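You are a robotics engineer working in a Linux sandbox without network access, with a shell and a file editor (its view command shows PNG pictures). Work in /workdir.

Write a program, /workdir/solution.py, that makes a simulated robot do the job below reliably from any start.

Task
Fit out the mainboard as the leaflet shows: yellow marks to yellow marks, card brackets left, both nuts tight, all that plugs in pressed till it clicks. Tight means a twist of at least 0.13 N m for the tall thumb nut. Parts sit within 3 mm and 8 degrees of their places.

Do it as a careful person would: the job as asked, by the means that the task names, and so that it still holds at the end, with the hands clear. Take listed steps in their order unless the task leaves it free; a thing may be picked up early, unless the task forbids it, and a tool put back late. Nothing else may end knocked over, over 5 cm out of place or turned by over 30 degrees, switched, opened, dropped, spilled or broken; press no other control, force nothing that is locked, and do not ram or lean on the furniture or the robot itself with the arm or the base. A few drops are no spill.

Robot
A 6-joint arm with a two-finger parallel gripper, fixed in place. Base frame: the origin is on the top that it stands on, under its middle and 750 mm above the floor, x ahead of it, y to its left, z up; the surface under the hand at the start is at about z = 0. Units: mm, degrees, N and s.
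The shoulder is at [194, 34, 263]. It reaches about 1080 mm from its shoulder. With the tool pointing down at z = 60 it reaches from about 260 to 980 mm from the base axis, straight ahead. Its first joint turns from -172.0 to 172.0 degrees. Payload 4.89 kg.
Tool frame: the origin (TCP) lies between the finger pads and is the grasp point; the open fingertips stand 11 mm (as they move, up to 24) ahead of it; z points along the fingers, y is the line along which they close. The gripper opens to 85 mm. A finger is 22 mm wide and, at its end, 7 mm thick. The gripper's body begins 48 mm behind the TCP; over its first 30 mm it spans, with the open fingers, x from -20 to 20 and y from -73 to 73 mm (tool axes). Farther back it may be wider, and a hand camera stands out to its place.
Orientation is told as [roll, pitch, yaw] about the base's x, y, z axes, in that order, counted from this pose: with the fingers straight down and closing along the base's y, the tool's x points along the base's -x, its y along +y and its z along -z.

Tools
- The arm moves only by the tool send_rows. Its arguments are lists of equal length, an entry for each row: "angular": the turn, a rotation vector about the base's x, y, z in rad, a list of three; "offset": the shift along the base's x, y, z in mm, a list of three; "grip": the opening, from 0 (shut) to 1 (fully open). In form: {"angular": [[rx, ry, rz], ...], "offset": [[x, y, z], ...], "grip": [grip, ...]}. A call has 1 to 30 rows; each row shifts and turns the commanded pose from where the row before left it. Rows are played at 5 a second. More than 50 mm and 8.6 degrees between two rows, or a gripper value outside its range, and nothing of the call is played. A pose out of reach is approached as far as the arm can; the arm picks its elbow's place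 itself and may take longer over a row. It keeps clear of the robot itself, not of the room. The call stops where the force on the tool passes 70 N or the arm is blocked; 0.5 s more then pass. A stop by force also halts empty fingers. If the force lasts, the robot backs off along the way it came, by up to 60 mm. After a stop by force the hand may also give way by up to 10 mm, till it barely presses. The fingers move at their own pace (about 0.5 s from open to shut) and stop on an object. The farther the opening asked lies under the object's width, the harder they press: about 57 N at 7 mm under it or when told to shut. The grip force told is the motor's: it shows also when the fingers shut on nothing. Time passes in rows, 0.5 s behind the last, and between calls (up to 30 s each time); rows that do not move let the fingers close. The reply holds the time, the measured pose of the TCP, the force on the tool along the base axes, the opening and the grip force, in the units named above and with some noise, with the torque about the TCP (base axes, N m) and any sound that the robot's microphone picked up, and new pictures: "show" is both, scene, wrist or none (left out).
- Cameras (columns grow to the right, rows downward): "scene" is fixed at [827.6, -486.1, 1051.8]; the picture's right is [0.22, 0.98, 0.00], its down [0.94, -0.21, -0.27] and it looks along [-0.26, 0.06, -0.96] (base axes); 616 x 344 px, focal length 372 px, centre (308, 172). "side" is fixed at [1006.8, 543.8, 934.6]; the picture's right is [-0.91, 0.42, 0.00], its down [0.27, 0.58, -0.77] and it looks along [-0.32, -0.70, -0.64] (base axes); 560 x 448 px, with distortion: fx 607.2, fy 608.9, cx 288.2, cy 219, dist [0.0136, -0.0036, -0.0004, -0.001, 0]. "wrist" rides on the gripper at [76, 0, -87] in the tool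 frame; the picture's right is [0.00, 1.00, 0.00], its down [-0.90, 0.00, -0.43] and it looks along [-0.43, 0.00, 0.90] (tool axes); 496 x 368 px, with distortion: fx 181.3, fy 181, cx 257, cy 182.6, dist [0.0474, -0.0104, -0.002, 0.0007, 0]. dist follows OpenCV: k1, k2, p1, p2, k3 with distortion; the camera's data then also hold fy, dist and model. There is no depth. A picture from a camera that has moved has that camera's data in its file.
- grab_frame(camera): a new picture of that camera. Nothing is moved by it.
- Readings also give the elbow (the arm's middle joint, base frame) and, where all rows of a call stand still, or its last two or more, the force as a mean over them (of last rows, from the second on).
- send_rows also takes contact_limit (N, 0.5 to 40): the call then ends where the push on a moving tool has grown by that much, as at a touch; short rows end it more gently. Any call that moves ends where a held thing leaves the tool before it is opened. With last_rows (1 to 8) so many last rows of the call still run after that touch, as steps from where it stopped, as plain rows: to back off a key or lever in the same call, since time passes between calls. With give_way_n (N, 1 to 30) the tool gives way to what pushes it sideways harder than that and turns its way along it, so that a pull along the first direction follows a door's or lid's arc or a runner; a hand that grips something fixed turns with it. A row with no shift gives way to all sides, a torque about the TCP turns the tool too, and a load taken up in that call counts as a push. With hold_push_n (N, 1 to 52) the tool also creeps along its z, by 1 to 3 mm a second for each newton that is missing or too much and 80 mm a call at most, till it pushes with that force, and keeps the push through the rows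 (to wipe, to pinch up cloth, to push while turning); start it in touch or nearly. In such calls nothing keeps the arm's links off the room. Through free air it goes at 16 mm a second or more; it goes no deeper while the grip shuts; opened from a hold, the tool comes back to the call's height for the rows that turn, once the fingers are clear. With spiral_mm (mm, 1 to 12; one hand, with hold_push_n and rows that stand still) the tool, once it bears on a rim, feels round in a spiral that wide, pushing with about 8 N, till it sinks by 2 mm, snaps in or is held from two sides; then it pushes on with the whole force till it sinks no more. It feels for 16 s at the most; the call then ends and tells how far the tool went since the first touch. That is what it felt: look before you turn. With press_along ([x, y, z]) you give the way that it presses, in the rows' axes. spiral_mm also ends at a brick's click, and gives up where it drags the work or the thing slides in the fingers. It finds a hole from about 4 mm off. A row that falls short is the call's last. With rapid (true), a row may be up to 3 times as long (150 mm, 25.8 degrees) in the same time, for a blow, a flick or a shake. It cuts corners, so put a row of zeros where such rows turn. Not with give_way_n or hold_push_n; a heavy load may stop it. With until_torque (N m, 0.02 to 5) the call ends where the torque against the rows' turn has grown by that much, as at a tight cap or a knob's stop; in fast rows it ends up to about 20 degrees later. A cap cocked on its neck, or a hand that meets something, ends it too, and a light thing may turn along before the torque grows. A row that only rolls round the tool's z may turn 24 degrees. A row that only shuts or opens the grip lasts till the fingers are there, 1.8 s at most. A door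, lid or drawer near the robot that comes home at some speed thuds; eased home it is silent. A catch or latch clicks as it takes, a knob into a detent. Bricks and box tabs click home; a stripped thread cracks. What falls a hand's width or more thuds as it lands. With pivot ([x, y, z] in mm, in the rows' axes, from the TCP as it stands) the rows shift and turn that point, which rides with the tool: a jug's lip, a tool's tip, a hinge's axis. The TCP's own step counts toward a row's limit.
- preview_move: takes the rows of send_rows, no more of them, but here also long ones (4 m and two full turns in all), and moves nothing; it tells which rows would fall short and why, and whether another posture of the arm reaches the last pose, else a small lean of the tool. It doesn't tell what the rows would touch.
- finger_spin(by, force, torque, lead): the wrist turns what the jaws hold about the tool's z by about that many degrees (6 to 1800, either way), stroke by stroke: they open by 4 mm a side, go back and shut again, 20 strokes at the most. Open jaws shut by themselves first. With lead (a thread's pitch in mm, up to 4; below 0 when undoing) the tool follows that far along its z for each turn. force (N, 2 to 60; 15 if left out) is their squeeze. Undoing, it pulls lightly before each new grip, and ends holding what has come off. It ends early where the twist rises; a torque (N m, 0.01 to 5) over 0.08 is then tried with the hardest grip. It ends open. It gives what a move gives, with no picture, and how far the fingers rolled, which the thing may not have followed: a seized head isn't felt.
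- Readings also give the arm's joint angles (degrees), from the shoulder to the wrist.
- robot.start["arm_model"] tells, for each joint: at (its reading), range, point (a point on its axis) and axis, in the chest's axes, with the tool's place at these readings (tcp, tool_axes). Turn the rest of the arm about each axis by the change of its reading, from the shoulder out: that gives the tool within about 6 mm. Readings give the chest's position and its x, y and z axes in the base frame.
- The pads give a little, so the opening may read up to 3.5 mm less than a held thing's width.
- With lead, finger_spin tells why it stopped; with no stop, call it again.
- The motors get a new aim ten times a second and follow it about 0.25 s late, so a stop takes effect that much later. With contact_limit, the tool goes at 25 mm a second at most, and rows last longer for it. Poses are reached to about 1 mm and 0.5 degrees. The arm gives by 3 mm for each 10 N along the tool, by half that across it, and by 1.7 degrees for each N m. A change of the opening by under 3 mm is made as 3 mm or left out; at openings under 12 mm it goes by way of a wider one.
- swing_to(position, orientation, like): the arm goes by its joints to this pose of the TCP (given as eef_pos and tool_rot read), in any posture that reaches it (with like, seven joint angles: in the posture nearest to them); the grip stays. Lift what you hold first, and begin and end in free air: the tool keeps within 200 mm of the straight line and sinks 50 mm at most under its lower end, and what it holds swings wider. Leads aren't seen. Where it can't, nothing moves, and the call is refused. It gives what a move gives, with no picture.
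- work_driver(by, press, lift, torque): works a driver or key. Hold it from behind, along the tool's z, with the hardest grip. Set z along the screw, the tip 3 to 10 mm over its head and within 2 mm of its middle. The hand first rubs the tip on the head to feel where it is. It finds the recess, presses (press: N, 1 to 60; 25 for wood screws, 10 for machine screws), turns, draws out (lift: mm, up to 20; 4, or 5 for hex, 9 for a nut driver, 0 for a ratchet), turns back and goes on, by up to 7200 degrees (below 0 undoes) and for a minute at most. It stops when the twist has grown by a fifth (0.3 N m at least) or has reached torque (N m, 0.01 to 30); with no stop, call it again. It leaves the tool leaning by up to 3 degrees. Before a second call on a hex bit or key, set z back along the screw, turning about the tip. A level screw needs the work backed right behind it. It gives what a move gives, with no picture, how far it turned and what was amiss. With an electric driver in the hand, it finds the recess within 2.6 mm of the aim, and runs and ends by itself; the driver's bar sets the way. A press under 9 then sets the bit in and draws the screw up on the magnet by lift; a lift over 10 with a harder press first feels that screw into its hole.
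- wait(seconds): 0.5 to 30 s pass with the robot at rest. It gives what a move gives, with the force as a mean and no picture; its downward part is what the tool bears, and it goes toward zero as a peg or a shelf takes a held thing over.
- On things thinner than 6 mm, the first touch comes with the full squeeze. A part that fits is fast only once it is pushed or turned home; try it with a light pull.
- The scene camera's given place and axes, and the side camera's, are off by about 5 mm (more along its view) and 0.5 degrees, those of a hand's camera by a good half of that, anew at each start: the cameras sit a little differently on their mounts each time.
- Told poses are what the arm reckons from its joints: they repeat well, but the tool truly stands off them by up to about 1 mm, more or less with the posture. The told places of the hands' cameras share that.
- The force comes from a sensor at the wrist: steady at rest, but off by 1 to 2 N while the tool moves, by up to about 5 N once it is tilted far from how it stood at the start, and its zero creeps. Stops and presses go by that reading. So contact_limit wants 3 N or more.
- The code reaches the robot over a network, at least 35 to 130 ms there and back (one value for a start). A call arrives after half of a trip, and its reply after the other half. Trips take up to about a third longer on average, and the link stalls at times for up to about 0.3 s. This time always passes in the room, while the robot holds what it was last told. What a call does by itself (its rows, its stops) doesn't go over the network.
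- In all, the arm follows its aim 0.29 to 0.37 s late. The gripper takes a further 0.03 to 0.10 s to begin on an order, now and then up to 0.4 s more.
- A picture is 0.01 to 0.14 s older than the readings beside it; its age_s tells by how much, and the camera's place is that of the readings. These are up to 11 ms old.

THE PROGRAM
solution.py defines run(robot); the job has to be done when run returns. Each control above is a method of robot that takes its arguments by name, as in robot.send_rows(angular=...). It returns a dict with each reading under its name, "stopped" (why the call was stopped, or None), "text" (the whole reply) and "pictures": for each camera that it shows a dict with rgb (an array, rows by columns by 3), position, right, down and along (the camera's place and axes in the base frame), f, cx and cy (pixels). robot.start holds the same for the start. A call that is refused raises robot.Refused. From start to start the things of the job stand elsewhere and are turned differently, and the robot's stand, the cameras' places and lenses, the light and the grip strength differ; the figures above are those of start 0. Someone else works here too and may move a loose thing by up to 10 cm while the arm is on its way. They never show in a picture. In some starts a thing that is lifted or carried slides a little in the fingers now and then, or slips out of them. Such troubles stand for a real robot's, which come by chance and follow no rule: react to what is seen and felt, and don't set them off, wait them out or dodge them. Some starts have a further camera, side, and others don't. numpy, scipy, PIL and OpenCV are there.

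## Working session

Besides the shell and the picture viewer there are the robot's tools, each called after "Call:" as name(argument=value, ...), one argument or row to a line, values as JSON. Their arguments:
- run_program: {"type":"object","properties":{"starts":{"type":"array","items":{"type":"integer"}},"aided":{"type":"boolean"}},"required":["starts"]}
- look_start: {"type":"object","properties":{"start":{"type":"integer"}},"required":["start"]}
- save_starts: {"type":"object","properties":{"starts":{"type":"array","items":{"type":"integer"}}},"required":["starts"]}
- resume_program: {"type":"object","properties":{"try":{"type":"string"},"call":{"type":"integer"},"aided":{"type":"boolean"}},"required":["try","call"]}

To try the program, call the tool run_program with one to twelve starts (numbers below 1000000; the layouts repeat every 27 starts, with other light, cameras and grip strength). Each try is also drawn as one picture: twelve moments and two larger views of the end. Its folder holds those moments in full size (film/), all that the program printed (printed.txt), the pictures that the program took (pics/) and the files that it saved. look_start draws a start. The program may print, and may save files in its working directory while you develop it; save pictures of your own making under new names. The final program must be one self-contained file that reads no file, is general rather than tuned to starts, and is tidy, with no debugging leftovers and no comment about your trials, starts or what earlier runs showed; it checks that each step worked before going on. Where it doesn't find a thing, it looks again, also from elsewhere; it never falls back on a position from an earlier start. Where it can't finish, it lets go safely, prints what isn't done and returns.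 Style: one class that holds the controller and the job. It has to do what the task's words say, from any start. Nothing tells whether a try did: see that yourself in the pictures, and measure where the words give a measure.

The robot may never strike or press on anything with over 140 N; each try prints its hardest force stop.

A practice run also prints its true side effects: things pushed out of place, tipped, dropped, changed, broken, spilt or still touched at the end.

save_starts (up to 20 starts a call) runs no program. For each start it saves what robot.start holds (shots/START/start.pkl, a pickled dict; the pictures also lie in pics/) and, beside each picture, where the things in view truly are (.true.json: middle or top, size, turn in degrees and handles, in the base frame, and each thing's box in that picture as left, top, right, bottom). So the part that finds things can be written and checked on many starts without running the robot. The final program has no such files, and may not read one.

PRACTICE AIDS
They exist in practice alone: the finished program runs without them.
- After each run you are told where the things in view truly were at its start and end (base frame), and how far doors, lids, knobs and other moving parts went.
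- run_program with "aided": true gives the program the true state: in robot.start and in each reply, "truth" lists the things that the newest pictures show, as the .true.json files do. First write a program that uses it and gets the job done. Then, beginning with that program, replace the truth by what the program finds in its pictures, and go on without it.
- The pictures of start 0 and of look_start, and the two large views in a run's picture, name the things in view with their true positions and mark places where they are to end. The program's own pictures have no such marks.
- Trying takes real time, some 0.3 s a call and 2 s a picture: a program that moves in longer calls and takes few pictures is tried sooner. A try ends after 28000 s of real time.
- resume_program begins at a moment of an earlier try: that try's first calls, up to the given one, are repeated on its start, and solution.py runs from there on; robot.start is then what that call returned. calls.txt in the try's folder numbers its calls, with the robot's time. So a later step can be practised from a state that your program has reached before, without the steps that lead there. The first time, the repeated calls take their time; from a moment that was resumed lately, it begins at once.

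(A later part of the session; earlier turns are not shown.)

```bash
cd /workdir; ls; wc -l src/*.py solution.py; cat build.sh; cat x4.py; cat x5.py; ps aux | grep python | head
```

```text
__pycache__
ba.py
ba1.py
build.sh
cal.pkl
cal6.pkl
d6.py
dev.py
dr.py
ed.py
fake.py
fuzz.py
hook.py
lg.py
m1.py
m2.py
m3.py
m4.py
m5.py
m6.py
m7.py
m8.py
mkdrops.py
off.py
pfit.py
phys.py
pics
rect.py
rend.py
runs
sf.py
sheet.py
shots
solution.py
src
src_013
src_014
src_015
src_016
start0
sumr.py
sv.py
t1.py
t10.py
t11.py
t12.py
t13.py
t14.py
t15.py
t16.py
t17.py
t18.py
t19.py
t2.py
t20.py
t21.py
t22.py
t23.py
t24.py
t25.py
t26.py
t27.py
t28.py
t29.py
t3.py
t4.py
t5.py
t6.py
t7.py
t8.py
t9.py
tmp
up.py
v
x1.py
x2.py
x3.py
x4.py
x5.py
x6.py
xlib.py
   397 src/a_geometry.py
   239 src/b_models.py
   419 src/c_finding.py
   147 src/d_grips.py
   181 src/e_motion.py
   322 src/f_seeing.py
   505 src/g_handling.py
  2210 solution.py
  4420 total
#!/bin/bash
# build.sh            -> clean solution.py ; build.sh file.py -> solution.py with that dev script appended
cd /workdir; cat src/*.py > solution.py
if [ -n "$1" ]; then printf '\n\nexec(compile(open("/workdir/hook.py").read(),"hook.py","exec"))\n' >> solution.py; cat $1 >> solution.py; fi
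python -m py_compile solution.py
ATTEMPTS=6
def run(robot):
    j=MainboardJob(robot)
    try:
        j.get_bearings(); save_state(j)
        for p in j.parts: L('STOCK',p.kind.name,None if p.pose is None else desc(inverse(j.mat)@p.pose))
        for p in j.parts:
            L('=====',p.kind.name)
            try: j.install(p)
            except Setback as e:
                print('FAILED',e)
                try: j.let_go()
                except Setback: pass
            save_state(j); save_views()
        j.glide(j.lifted(j.aim,260))
    except Exception: L(traceback.format_exc()); print(traceback.format_exc()[-600:])
    save_views()
# forced drops on chosen parts; PLAN maps the start's board position to the part numbers to do
ATTEMPTS=9
PLAN={4:[108,116,112,109],8:[117,118,114,119],11:[0,101,2,103,104,105,107,113],15:[16,112,110,119,116]}
import os
START=int(os.getcwd().split('start')[-1]); RNG=np.random.default_rng(START)
DROP=dict(left=None)
_follow=MainboardJob.follow
def follow(self,poses,rest=0,show='none',**k):
    poses=list(poses)
    if DROP['left'] is not None and self.held and not k and sys._getframe(2).f_code.co_name=='travel' and len(poses)>2:
        n=max(1,min(int(DROP['left']*len(poses)),len(poses)-2)); DROP['left']=None
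        path=[self.aim]+poses[:n+2]; rows=np.array([difference(a,b) for a,b in zip(path,path[1:])]); g=[self.opening/85]*n+[min(self.width+9,85)/85]*2
        for a in range(0,len(rows),30): r=self.note(self.robot.send_rows(angular=np.radians(rows[a:a+30,3:]).tolist(),offset=rows[a:a+30,:3].tolist(),grip=g[a:a+30],show='none'))
        self.aim=self.tool; _follow(self,[],rest=1); L('FORCED DROP',self.held.kind.name,carry(inverse(self.mat)@self.tool@self.held.in_hand,self.held.model.middle).round())
        r=_follow(self,[],rest=2); r['stopped']='the held thing left the tool'; return r
    return _follow(self,poses,rest,show,**k)
MainboardJob.follow=follow
import sys
def run(robot):
    j=MainboardJob(robot)
    try:
        j.get_bearings(); save_state(j)
        for p in j.parts: L('STOCK',p.kind.name,None if p.pose is None else desc(inverse(j.mat)@p.pose))
        for n in PLAN[START]:
            p=j.parts[abs(n)%100]; DROP['left']=RNG.uniform(.15,1) if n>=100 else None
            L('=====',p.kind.name)
            try: j.install(p)
            except Setback as e:
                print('FAILED',e)
                try: j.let_go()
                except Setback: pass
            save_state(j); save_views()
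        j.glide(j.lifted(j.aim,260))
    except Exception: L(traceback.format_exc()); print(traceback.format_exc()[-600:])
    save_views()
agent     8401  0.0  0.0   4320  2640 ?        S    07:10   0:00 grep python
```

```bash
cd /workdir; cat src/g_handling.py | head -260
```

```text
    # ------------------------------------------------------------ planning

    def room_around(self, tool, grip, part):
        """The clearance of the fingers beside a part, both open and shut."""
        return min(self.room_for(tool, opening, part, reach=6) for opening in (grip.width, grip.opening))

    def grips(self, part, pose, purpose, finger_gap=FINGER_GAP):
        """Ways to take a part that lies at a pose, to mount, stand or lay it."""
        kind, up = part.kind, pose[2, :3]
        gap, least_area = kind.gap, 25 if purpose == "mount" and not kind.proud else 3.5
        for grip in pinches(kind, up, purpose):
            if purpose == "lay" and kind.bladed and not self.is_halfway(part, grip.top):
                continue
            grip.opening = min(grip.width + 2 * finger_gap, FULL_OPENING)
            for rise in (0.1, 0.4, 1, 2, 3, None):
                tool = pose @ grip.pose
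                grip.room = self.room_around(tool, grip, part)
                if rise is None or not -12 < grip.room < gap:
                    break
                grip.pose = backed_off(grip.pose, up, gap - grip.room + rise)
            area = len(pad_contact(part.model, grip.pose, grip.width)) / 4 if grip.room >= gap else 0
            if (area > least_area and posture(self.base, shift(z=HOVER) @ tool).spare > 8
                    and parting(part.model, hand(round(grip.opening)), grip.pose) > 1.5):
                swing = abs(posture(self.base, tool).roll - posture(self.base, self.tool).roll)
                grip.merit += min(grip.room, 4) + 1.5 * np.log(min(area, 100)) - 30 / area - swing / 400
                yield grip

    def fumbled(self, part, grip):
        """How often a grip like this one has failed on the part since it was last moved."""
        return sum(abs(grip.width - other.width) < 2 and abs(grip.pose[:3, 1] @ other.pose[:3, 1]) > 0.97
                   for other in part.fumbles)

    def is_halfway(self, part, top):
        """Whether a part that stands with one of its axes upward can go from there into a seat."""
        key = tuple(np.round(top))
        if key not in self.halfway:
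            self.halfway[key] = bool(self.plan_mounting(part, [
                Record(**vars(grip), opening=grip.width + 2 * FINGER_GAP)
                for grip in pinches(part.kind, top, "mount")]))
        return self.halfway[key]

    def tips_room(self, part, pose, grips, finger_gap):
        """The clearance of the fingertips alone, for many grips at once."""
        tips = [carry(grip.pose, [(x, side * (grip.width / 2 + y), fingertip(grip.width)) for side in PAIR
                                  for x in (-11, 0, 11) for y in (0, finger_gap + 7)]) for grip in grips]
        return self.gaps(carry(pose, np.reshape(tips, (-1, 3))), part, 4).reshape(-1, 12).min(1)

    def rough_grips(self, part, finger_gap):
        """Ways to lift a part out of where it lies, the best first."""
        found = list(clamps(part.kind, part.pose[2, :3]))
        for grip in found:
            grip.merit -= 1.8 * self.fumbled(part, grip)
        found.sort(key=lambda grip: -grip.merit)
        for grip in compress(found, self.tips_room(part, part.pose, found, finger_gap) > 0.4):
            grip.opening = min(grip.width + 2 * finger_gap, FULL_OPENING)
            tool = part.pose @ grip.pose
            grip.room = self.room_around(tool, grip, part)
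            if grip.room > 0.4 and self.way_out(tool, grip.opening).room > 0.4:
                grip.merit += min(grip.room, 3) / 2
                yield grip

    def best_plan(self, part, grips, goals, then=()):
        """The best pair of a grip and one of the goals, as poses of the part, that go with it.

        then: purposes for one of which the part can be taken again from there.
        """
        best, outlooks = None, {}

        def leads_on(pose):
            key = tuple(np.round(np.r_[carry(pose, part.model.middle) / 5, 4 * pose[:3, 2],
                                       4 * pose[:3, 0] * bool(part.kind.ways)]))
            if key not in outlooks and len(outlooks) < 24:
                outlooks[key] = any(self.can_take(part, pose, purpose) for purpose in then)
            return outlooks.get(key)

        for grip in sorted(grips, key=lambda grip: -grip.merit):
            for goal in goals(grip):
                if best and best.merit >= grip.merit + goal.merit - 0.05:
                    break
                tool = goal.pose @ grip.pose
                arm = posture(self.base, shift(z=HOVER) @ tool)
                if arm.spare < 8 or abs(arm.roll) > goal.roll:
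                    continue
                room = self.room_around(tool, grip, part)
                merit = grip.merit + goal.merit + min(room - goal.room, 0)
                if room > 0.4 and (best is None or merit > best.merit) and (not then or leads_on(goal.pose)):
                    best = Record(grip=grip, goal=goal, merit=merit)
        return best

    def can_take(self, part, pose, purpose):
        grips = self.grips(part, pose, purpose)
        return any(self.plan_mounting(part, [grip]) if purpose == "mount" else True for grip in grips)

    def free_seats(self, kind):
        taken = [part.seat for part in self.parts if part.kind is kind and part.seat is not None]
        return [seat for seat in kind.seats if all(length((seat - other)[:3, 3]) > 5 for other in taken)]

    def plan_mounting(self, part, grips):
        """A plan to put the part into a free seat, the first one if that can be."""
        kind = part.kind
        goals = [Record(pose=shift(z=kind.proud) @ self.board.pose @ seat @ spin, seat=seat @ spin,
                        merit=-4 * number, room=4, roll=100 if kind is NUT else 160)
                 for number, seat in enumerate(self.free_seats(kind)) for spin in spins(kind)]
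        return self.best_plan(part, grips, lambda grip: goals)

    def free_spots(self, part):
        """The best few places on the mat to put a part down, each with its merit."""
        grid = np.stack(np.meshgrid(np.arange(-450, 451, 5), np.arange(-230, 151, 5), [0]), -1)[:, :, 0]
        grid = carry(self.mat, grid)
        low, high = (5 * ndimage.distance_transform_edt(np.pad(self.gaps(
            grid.reshape(-1, 3) + z * UP, part, 12).reshape(grid.shape[:2]) > 8.5, 1))[1:-1, 1:-1]
                     for z in (9, 32))
        merits = (np.minimum(high, 110) / 35 + np.minimum(low, 60) / 40 - length(grid - centre(part)) / 250
                  - np.maximum(length((grid - self.base)[..., :2]) - EASY_REACH, 0) / 50)
        merits[low < min(part.model.half.min() + 12, 30)] = -np.inf
        spots = []
        while len(spots) < 8 and np.isfinite(merits.max()):
            index = np.unravel_index(merits.argmax(), merits.shape)
            spots.append((merits[index], grid[index]))
            merits[length(grid - grid[index]) < 35] = -np.inf
        return spots

    def room_to_fall(self, part, pose):
        """The share of the ground that is free mat, where a thin part may topple to."""
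        if not part.kind.bladed:
            return 1.0
        way = unit(pose[:3, np.argmin(part.model.half)] * (1, 1, 0))
        foot = carry(pose, part.model.middle) * (1, 1, 0) + UP * (self.mat[2, 3] + 10)
        points = foot + np.outer(np.linspace(-2, 2, 13) * part.model.radius, way)
        on_mat = distance(MAT.solids, carry(inverse(self.mat), points)) < 10.1
        return float(np.mean(on_mat & (self.gaps(points, part, 12) > 9)))

    def plan_setting_down(self, part, grips, then=()):
        """A plan to leave the part on a free spot of the mat."""
        model, spots = part.model, self.free_spots(part)

        def goals(grip):
            level = np.eye(4)
            level[:3, :3] = Rotation.align_vectors([UP], [grip.top])[0].as_matrix()
            level = level @ shift(*-model.middle)
            lowest = min(carry(level, model.corners)[:, 2].min(),
                         carry(level @ grip.pose, finger_corners(grip.width))[:, 2].min() - 1)
            poses = [(merit, place(*spot - lowest * UP, yaw) @ level)
                     for merit, spot in spots for yaw in range(0, 360, 30)]
            ranked = sorted(((merit + 4 * self.room_to_fall(part, pose), pose) for merit, pose in poses),
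                            key=lambda entry: -entry[0])
            return (Record(pose=pose, seat=None, merit=merit, room=1, roll=160) for merit, pose in ranked
                    if self.gaps(carry(pose, model.skin) + 6 * UP, part, 8).min() > 5.5)

        return self.best_plan(part, sorted(grips, key=lambda grip: -grip.merit)[:12], goals, then)

    def plan_for(self, part):
        """The next move for a part: into its seat if it can be, else a step toward that, if any."""
        steps = [("lay", "mount")] if part.kind.bladed else [("stand", "mount"), ("lay", "stand")]
        self.halfway = {}
        for purpose, *then in [("mount",)] + steps:
            for finger_gap in (FINGER_GAP, LEAST_GAP):
                grips = [grip for grip in self.grips(part, part.pose, purpose, finger_gap)
                         if self.fumbled(part, grip) < 3
                         and self.way_out(part.pose @ grip.pose, grip.opening).room > 0.3]
                if plan := (self.plan_mounting(part, grips) if purpose == "mount"
                            else self.plan_setting_down(part, grips, then)):
                    return plan
        for finger_gap in (FINGER_GAP, LEAST_GAP):
            grips = [grip for grip in islice(self.rough_grips(part, finger_gap), 12) if grip.merit > 0]
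            for then in (["mount"] + [step[0] for step in steps], ()):
                if plan := self.plan_setting_down(part, grips, then):
                    return plan
        return None

    def plan_shove(self, part):
        """Where the shut fingers start and how far they go, to push a hemmed-in part into the open."""
        points = carry(part.pose, part.kind.dense)
        grips = sorted(clamps(part.kind, part.pose[2, :3]), key=lambda grip: -grip.merit)[::8]
        merits, pushes = np.array([grip.merit for grip in grips]), []
        for yaw in heading(part.pose[:3, np.argmax(part.model.half)]) + np.arange(0, 360, 30):
            way, best = turn("z", yaw)[:3, 0], Record(merit=-9.0, yaw=yaw, far=10)
            for far in range(10, 51, 10):
                moved = shift(*way * far) @ part.pose
                if self.gaps(carry(moved, part.model.skin) + 2.5 * UP, part, 2).min() < -1:
                    break
                free = self.tips_room(part, moved, grips, FINGER_GAP) > 0.8
                merit = np.log(np.exp(merits[free]).sum() + 0.01) - far / 100
                inland = -distance(MAT.solids, carry(inverse(self.mat) @ moved, part.model.middle) * (1, 1, 0))
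                if merit > best.merit and inland > -30:
                    best = Record(merit=merit, yaw=yaw, far=far)
            pushes.append(best)
        plans = []
        for push in sorted(pushes, key=lambda push: -push.merit):
            step = turn("z", push.yaw)[:3, 0] * (push.far + 6)
            for tool in pushers(points, push.yaw):
                if (self.room_for(tool, 0, reach=3) > 0.8 and self.way_out(tool, 0).room > 0.8
                        and all(self.room_for(shift(*step * share) @ tool, 0, part, reach=3) > 0.4
                                for share in (0.25, 0.5, 0.75))):
                    plans.append(Record(tool=tool, step=step))
                    break
            if len(plans) > part.shoves // 2:
                break
        if not plans:
            raise Setback("there is no way to get at it")
        return plans[part.shoves // 2 % len(plans)]

    # ------------------------------------------------------------ handling

    def pick(self, part, grip):
        """Takes a part, after a last look at it from between the fingers."""
        self.opening = min(grip.opening + 22, FULL_OPENING)
        approach = inverse(part.pose) @ self.way_out(part.pose @ grip.pose, grip.opening).end
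        part.last_seen = expected = part.pose
        fit = search([self.look_from(expected @ approach)], part.model, [expected], lattice(2, 0.5),
                     [1, 1, 0.3, 0.5, 0.5, 1.5], self.others(part))
        if fit.merit > SURE - 0.05:
            part.pose = keep_roll(part, fit.pose, bool(part.kind.play))
        elif self.inspect(part, expected, known=True) and is_at(part.kind, part.pose, expected, 1.5, 5):
            part.pose, self.opening = expected, grip.opening
            self.travel(expected @ approach)
        else:
            raise Setback("it is not where it was")
        part.pressed = False
        above, tool = part.pose @ approach, part.pose @ grip.pose
        feeling = 1.5 if part.kind.gap < 0 and grip.room < 0.7 and not grip.rough else 0.0
        self.opening = grip.opening
        part.fumbles.append(Record(**vars(grip)))
        self.follow([above] * 3 + self.line(above, shift(z=-feeling) @ tool, 4.5), contact_limit=6)
        if length(self.tool[:3, 3] - tool[:3, 3]) > 2.2 + feeling:
            self.glide(above)
            self.inspect(part, part.pose)
            raise Setback("the fingers met something")
        self.set_opening((min(grip.width, 2 * part.model.half.min()) if grip.rough else grip.width) - SQUEEZE)
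        if grip.rough and self.width > self.opening + 2:
            grip.width = self.width
        self.held, part.grip = part, grip
        miss, closing = difference(grip.pose, inverse(part.pose) @ self.tool), grip.pose[:3, 1]
        miss = np.r_[miss[:3] - closing * (miss[:3] @ closing), closing * (miss[3:] @ closing)]
        part.in_hand = inverse(nudged(grip.pose, miss))
        part.pivot = UP * (fingertip(grip.width) - 3) if grip.rough else pad_contact(
            part.model, grip.pose, grip.width).mean(0) * (1, 0, 1)
        if not self.holds(part):
            part.duds.append(centre(part))
            raise Setback("the grip has the wrong width")
        self.move(self.line(self.aim, shift(z=HOVER) @ self.aim, 12))
        part.fumbles = []

    def holds(self, part):
        return self.width > 0.8 and -3.5 < self.width - part.grip.width < 2.5

    def release(self):
        """Opens the fingers and draws them clear."""
        part = self.held
        part.pose = part.last_seen = self.tool @ part.in_hand
        self.set_opening(part.grip.opening + max(self.width - part.grip.width, 0))
        self.held = None
        self.move(self.line(self.aim, self.way_out(self.aim, self.opening).end, 10))

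    def set_down(self, part, pose):
        rough = part.grip.rough
        self.look_in_hand(shift(z=20 + 10 * rough) @ pose @ inverse(part.in_hand), 1.0 + rough)
        self.move(self.line(self.aim, shift(z=8 + 10 * rough) @ pose @ inverse(part.in_hand), 10))
        for _ in range(2):
```

```bash
cd /workdir; cat src/g_handling.py | tail -n +261
```

```text
            self.lower(45, 3.5)
            if self.miss(part, pose)[2] < 3:
                break
        self.release()
        ground = centre(part) * (1, 1, 0) + UP * self.mat[2, 3]
        if not self.inspect(part, resting_on(part.model, part.pose, ground), known=not rough):
            raise Setback("it did not stay where it was put")

    def shove(self, part):
        plan, before = self.plan_shove(part), centre(part)
        part.shoves, part.pressed, part.fumbles = part.shoves + 1, False, []
        self.opening = 0.0
        self.travel(self.way_out(plan.tool, 0).end)
        if not self.glide(plan.tool, 4.5, contact_limit=5)["stopped"]:
            start = self.tool
            self.glide(shift(*plan.step) @ self.aim, 4.5, contact_limit=12)
            part.pose = shift(*(self.tool - start)[:3, 3] - 5 * unit(plan.step)) @ part.pose
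            self.glide(shift(*-3 * unit(plan.step)) @ self.aim)
        self.glide(self.way_out(self.aim, 0).end, 10)
        part.last_seen = part.pose
        if self.inspect(part, part.pose) and length(centre(part) - before) < 3:
            part.duds.append(before)
            part.pose = None

    def miss(self, part, goal):
        """How far the held part stands off a pose."""
        return (self.tool @ part.in_hand - goal)[:3, 3]

    def line_up(self, part, goal):
        """Brings the held part to a pose, anew while it stands off it to the side."""
        tool = goal @ inverse(part.in_hand)
        self.move(self.line(self.aim, tool, 10))
        for _ in range(3):
            if length(self.miss(part, goal)[:2]) > 0.35:
                self.move([shift(2, 2, 1) @ tool, tool])

    def insert(self, part, seat):
        """Lowers the held part into a seat by sight and feel, till it is safe to let go of it."""
        kind = part.kind
        for attempt, veer in enumerate((0, 0, 2, -2, 0)):
            above = shift(z=kind.mouth + 13) @ self.board.pose @ seat @ inverse(part.in_hand)
            slack = 1.0 if lean(above) < 150 else 0.6 if attempt else 0.3
            goal = self.board_in(self.look_in_hand(above, slack)) @ seat
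            self.tare = self.force
            self.line_up(part, shift(z=kind.mouth + 3) @ goal @ turn("z", veer * kind.play))
            inside = self.feel_in(part, goal, 3 + min(attempt, 2))
            if kind.clicks and not kind.proud and -4 < self.miss(part, goal)[2] < kind.mouth + 5:
                inside = self.press_in(part, goal, inside, kind.stiff or attempt == 4)
            if self.clicked:
                return
            if not self.holds(part):
                raise Setback("it left the fingers")
            if inside:
                return
            rise = kind.mouth + 13 - self.miss(part, goal)[2]
            self.move(self.line(self.aim, shift(z=max(rise, 5)) @ self.aim, 10))
        raise Setback("it would not go in")

    def feel_in(self, part, goal, spiral):
        """Goes down till the part bears, feels round where it bears on a rim, and tells if it is in."""
        kind = part.kind
        for _ in range(3):
            self.lower(self.miss(part, goal)[2] + 6, 4)
            height = self.miss(part, goal)[2]
            if (kind.inside - 3 * kind.clicks < height < kind.mouth + 5
                    and not kind.proud and not self.clicked):
                self.push(9, spiral_mm=spiral)
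            if not kind.inside < self.miss(part, goal)[2] < height - 1 or kind.clicks:
                break
        return -4 < self.miss(part, goal)[2] < kind.inside

    def press_in(self, part, goal, inside, hard):
        """Pushes the held part home, and tells whether it may be let go though it has not clicked.

        The fan can run along the heat sink, and clicks only near the middle. A plug whose turn is in
        doubt is tried at several.
        """
        start, along = self.tool, goal[:3, 1]
        tries = [start]
        if part.kind is FAN and inside:
            tries = [shift(*along * (run - self.miss(part, goal) @ along)) @ start for run in (0, 1.5, -1.5)]
        elif part.kind.play:
            tries += [nudged(start, np.r_[np.zeros(5), share * part.kind.play], (start @ part.in_hand)[:3, 3])
                      for share in (0.5, -0.5, 1, -1)]
        for tool in tries:
            if not self.clicked and tool is not start:
                self.glide(tool)
            if not self.clicked:
                self.push(28, 6)
        inside = hard and not self.clicked and (inside or self.is_caught())
        if inside and part.kind.stiff:
            self.push(42, 6)
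        return inside

    def is_caught(self):
        """Whether the held part is stopped both ways along the closing line, as it is in a slot."""
        start, stops = self.aim, []
        for side in PAIR:
            aside = start @ shift(y=3 * side)
            stops.append(self.glide(aside, 1.0, contact_limit=3.5)["stopped"])
            self.glide(start)
        return all(stops)

    def tighten(self, part, goal):
        """Runs a nut down till the torque rises, and tells how far it was turned."""
        turned = 0.0
        for _ in range(7):
            reading = self.note(self.robot.finger_spin(by=1800, force=15, torque=NUT_TORQUE,
                                                       lead=THREAD_PITCH))
            self.aim, self.opening = self.tool, self.width
            turned += abs(reading.get("fingers rolled", 0))
            if "torque" in str(reading["stopped"]):
                return turned
            if self.width < part.grip.width - 4:
                break
            spin = turn("z", heading((inverse(goal) @ self.tool @ part.in_hand)[:3, 0]))
            self.glide(shift(z=2) @ goal @ spin @ inverse(part.in_hand))
        raise Setback("it did not get tight")

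    def press_home(self, part):
        """Presses on the middle of a part with the fingers shut, and tells how high it still stands.

        A flat part that lies on the rim of its seat is slid round under them till it drops in.
        """
        kind = part.kind
        top = max(solid.middle[2] + solid.half[2] for solid in part.model.solids
                  if (np.abs(solid.middle) < solid.half)[:2].all())
        along = np.argmax(part.model.half[:2])

        def merit(tool):
            swing = abs(posture(self.base, tool).roll - posture(self.base, self.tool).roll)
            crosswise = kind.bladed * abs(tool[:3, 1] @ part.pose[:3, along])
            return min(self.room_for(tool, 0, part), 2) + crosswise - swing / 400

        def height():
            return self.tool[2, 3] - tool[2, 3]

        tool = max((part.pose @ shift(z=top + fingertip(0)) @ aimed(yaw) for yaw in range(0, 360, 90)),
                   key=merit)
        self.opening = 0.0
        self.travel(shift(z=kind.mouth + 13) @ tool)
        self.tare = self.force
        for attempt, force in enumerate((30, 50, 50) if kind.stiff else (30, 30, 42)):
            if not self.lower(height() + 4, 4) or (not kind.clicks and height() < LEVEL_WITHIN):
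                break
            if kind.proud and height() > LEVEL_WITHIN and (attempt or not kind.clicks):
                self.push(9, spiral_mm=2 + attempt)
            if kind.clicks and not self.clicked:
                self.push(force, 7)
            if self.clicked:
                break
        left = height()
        self.move(self.line(self.aim, shift(z=HOVER) @ self.aim))
        return left

    def mount_part(self, part, seat):
        self.insert(part, seat)
        turned = self.tighten(part, self.board.pose @ seat) if part.kind is NUT else 0
        self.release()
        self.make_sure(part, seat, turned)

    def make_sure(self, part, seat, turned=0.0):
        """Presses a part that has been let go of into its seat if need be, and checks that it is home."""
        kind = part.kind
        part.pose, height = self.board.pose @ seat, 0.0
        if not self.clicked and (kind.clicks or kind.proud):
            height = self.press_home(part)
        if kind.clicks:
            home = self.clicked
        else:
            home = turned > 1000 or abs(height) < 1.5 * LEVEL_WITHIN and self.sits(part, seat)
        if not home:
            self.inspect(part, self.board.pose @ seat, known=True)
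            raise Setback("it is not home")
        part.seat, part.pose = seat, self.board.pose @ seat

    def let_go(self):
        """After a setback: puts down whatever is still in the fingers, and gets the hand clear."""
        part = self.held
        if part and self.holds(part):
            self.glide(self.lifted(self.aim, self.aim[2, 3] + 20), 10)
            part.pose = self.tool @ part.in_hand
            top = UP if lean(part.pose) < 30 else part.pose[2, :3]
            grip = Record(**vars(part.grip) | dict(pose=inverse(part.in_hand), top=top))
            with suppress(Setback, self.robot.Refused):
                if plan := self.plan_setting_down(part, [grip]):
                    self.set_down(part, plan.goal.pose)
        if self.held:
            if self.holds(part):
                self.lower(200, 4)
            self.set_opening(max(part.grip.opening, self.width + 2 * LEAST_GAP))
            self.held, part.pose, part.last_seen = None, None, self.tool @ part.in_hand
        self.glide(self.lifted(self.aim, max(self.aim[2, 3], self.mat[2, 3] + 130)), 20)

    # ------------------------------------------------------------ the job

    def advance(self, part):
        """Takes a part one move nearer to its seat."""
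        if part.pose is None:
            self.find_again(part)
        kind, self.clicked = part.kind, False
        if kind.proud and not part.pressed and is_at(kind, part.pose, self.board.pose @ kind.seats[0], 5, 15):
            part.pressed = True
            return self.make_sure(part, kind.seats[0])
        if not (plan := self.plan_for(part)):
            return self.shove(part)
        self.pick(part, plan.grip)
        if plan.goal.seat is None:
            return self.set_down(part, plan.goal.pose)
        return self.mount_part(part, plan.goal.seat)

    def install(self, part):
        """Mounts a part, starting over from where it lies after each setback."""
        trouble = "it never came to lie right"
        self.picture_board()
        for _ in range(ATTEMPTS):
            try:
                self.advance(part)
            except (Setback, self.robot.Refused) as setback:
                trouble = setback
                print(f"Setback with the {part.kind.name}: {setback}.")
                self.let_go()
            if part.seat is not None:
                return
            if part.searches == len(SURVEY_OFFSETS):
                break
        raise Setback(f"the {part.kind.name} could not be fitted: {trouble}")

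    def work(self):
        try:
            try:
                self.get_bearings()
            except Setback as setback:
                print(f"Looking round once more, as {setback}.")
                self.get_bearings()
            for part in self.parts:
                self.install(part)
        except (Setback, self.robot.Refused) as setback:
            left = [part.kind.name for part in self.parts if part.seat is None]
            print(f"Stopped, as {setback}. Not fitted: {', '.join(left) or 'any of the parts'}.")
        self.glide(self.lifted(self.aim, max(self.aim[2, 3], 260)))


def run(robot):
    MainboardJob(robot).work()
```

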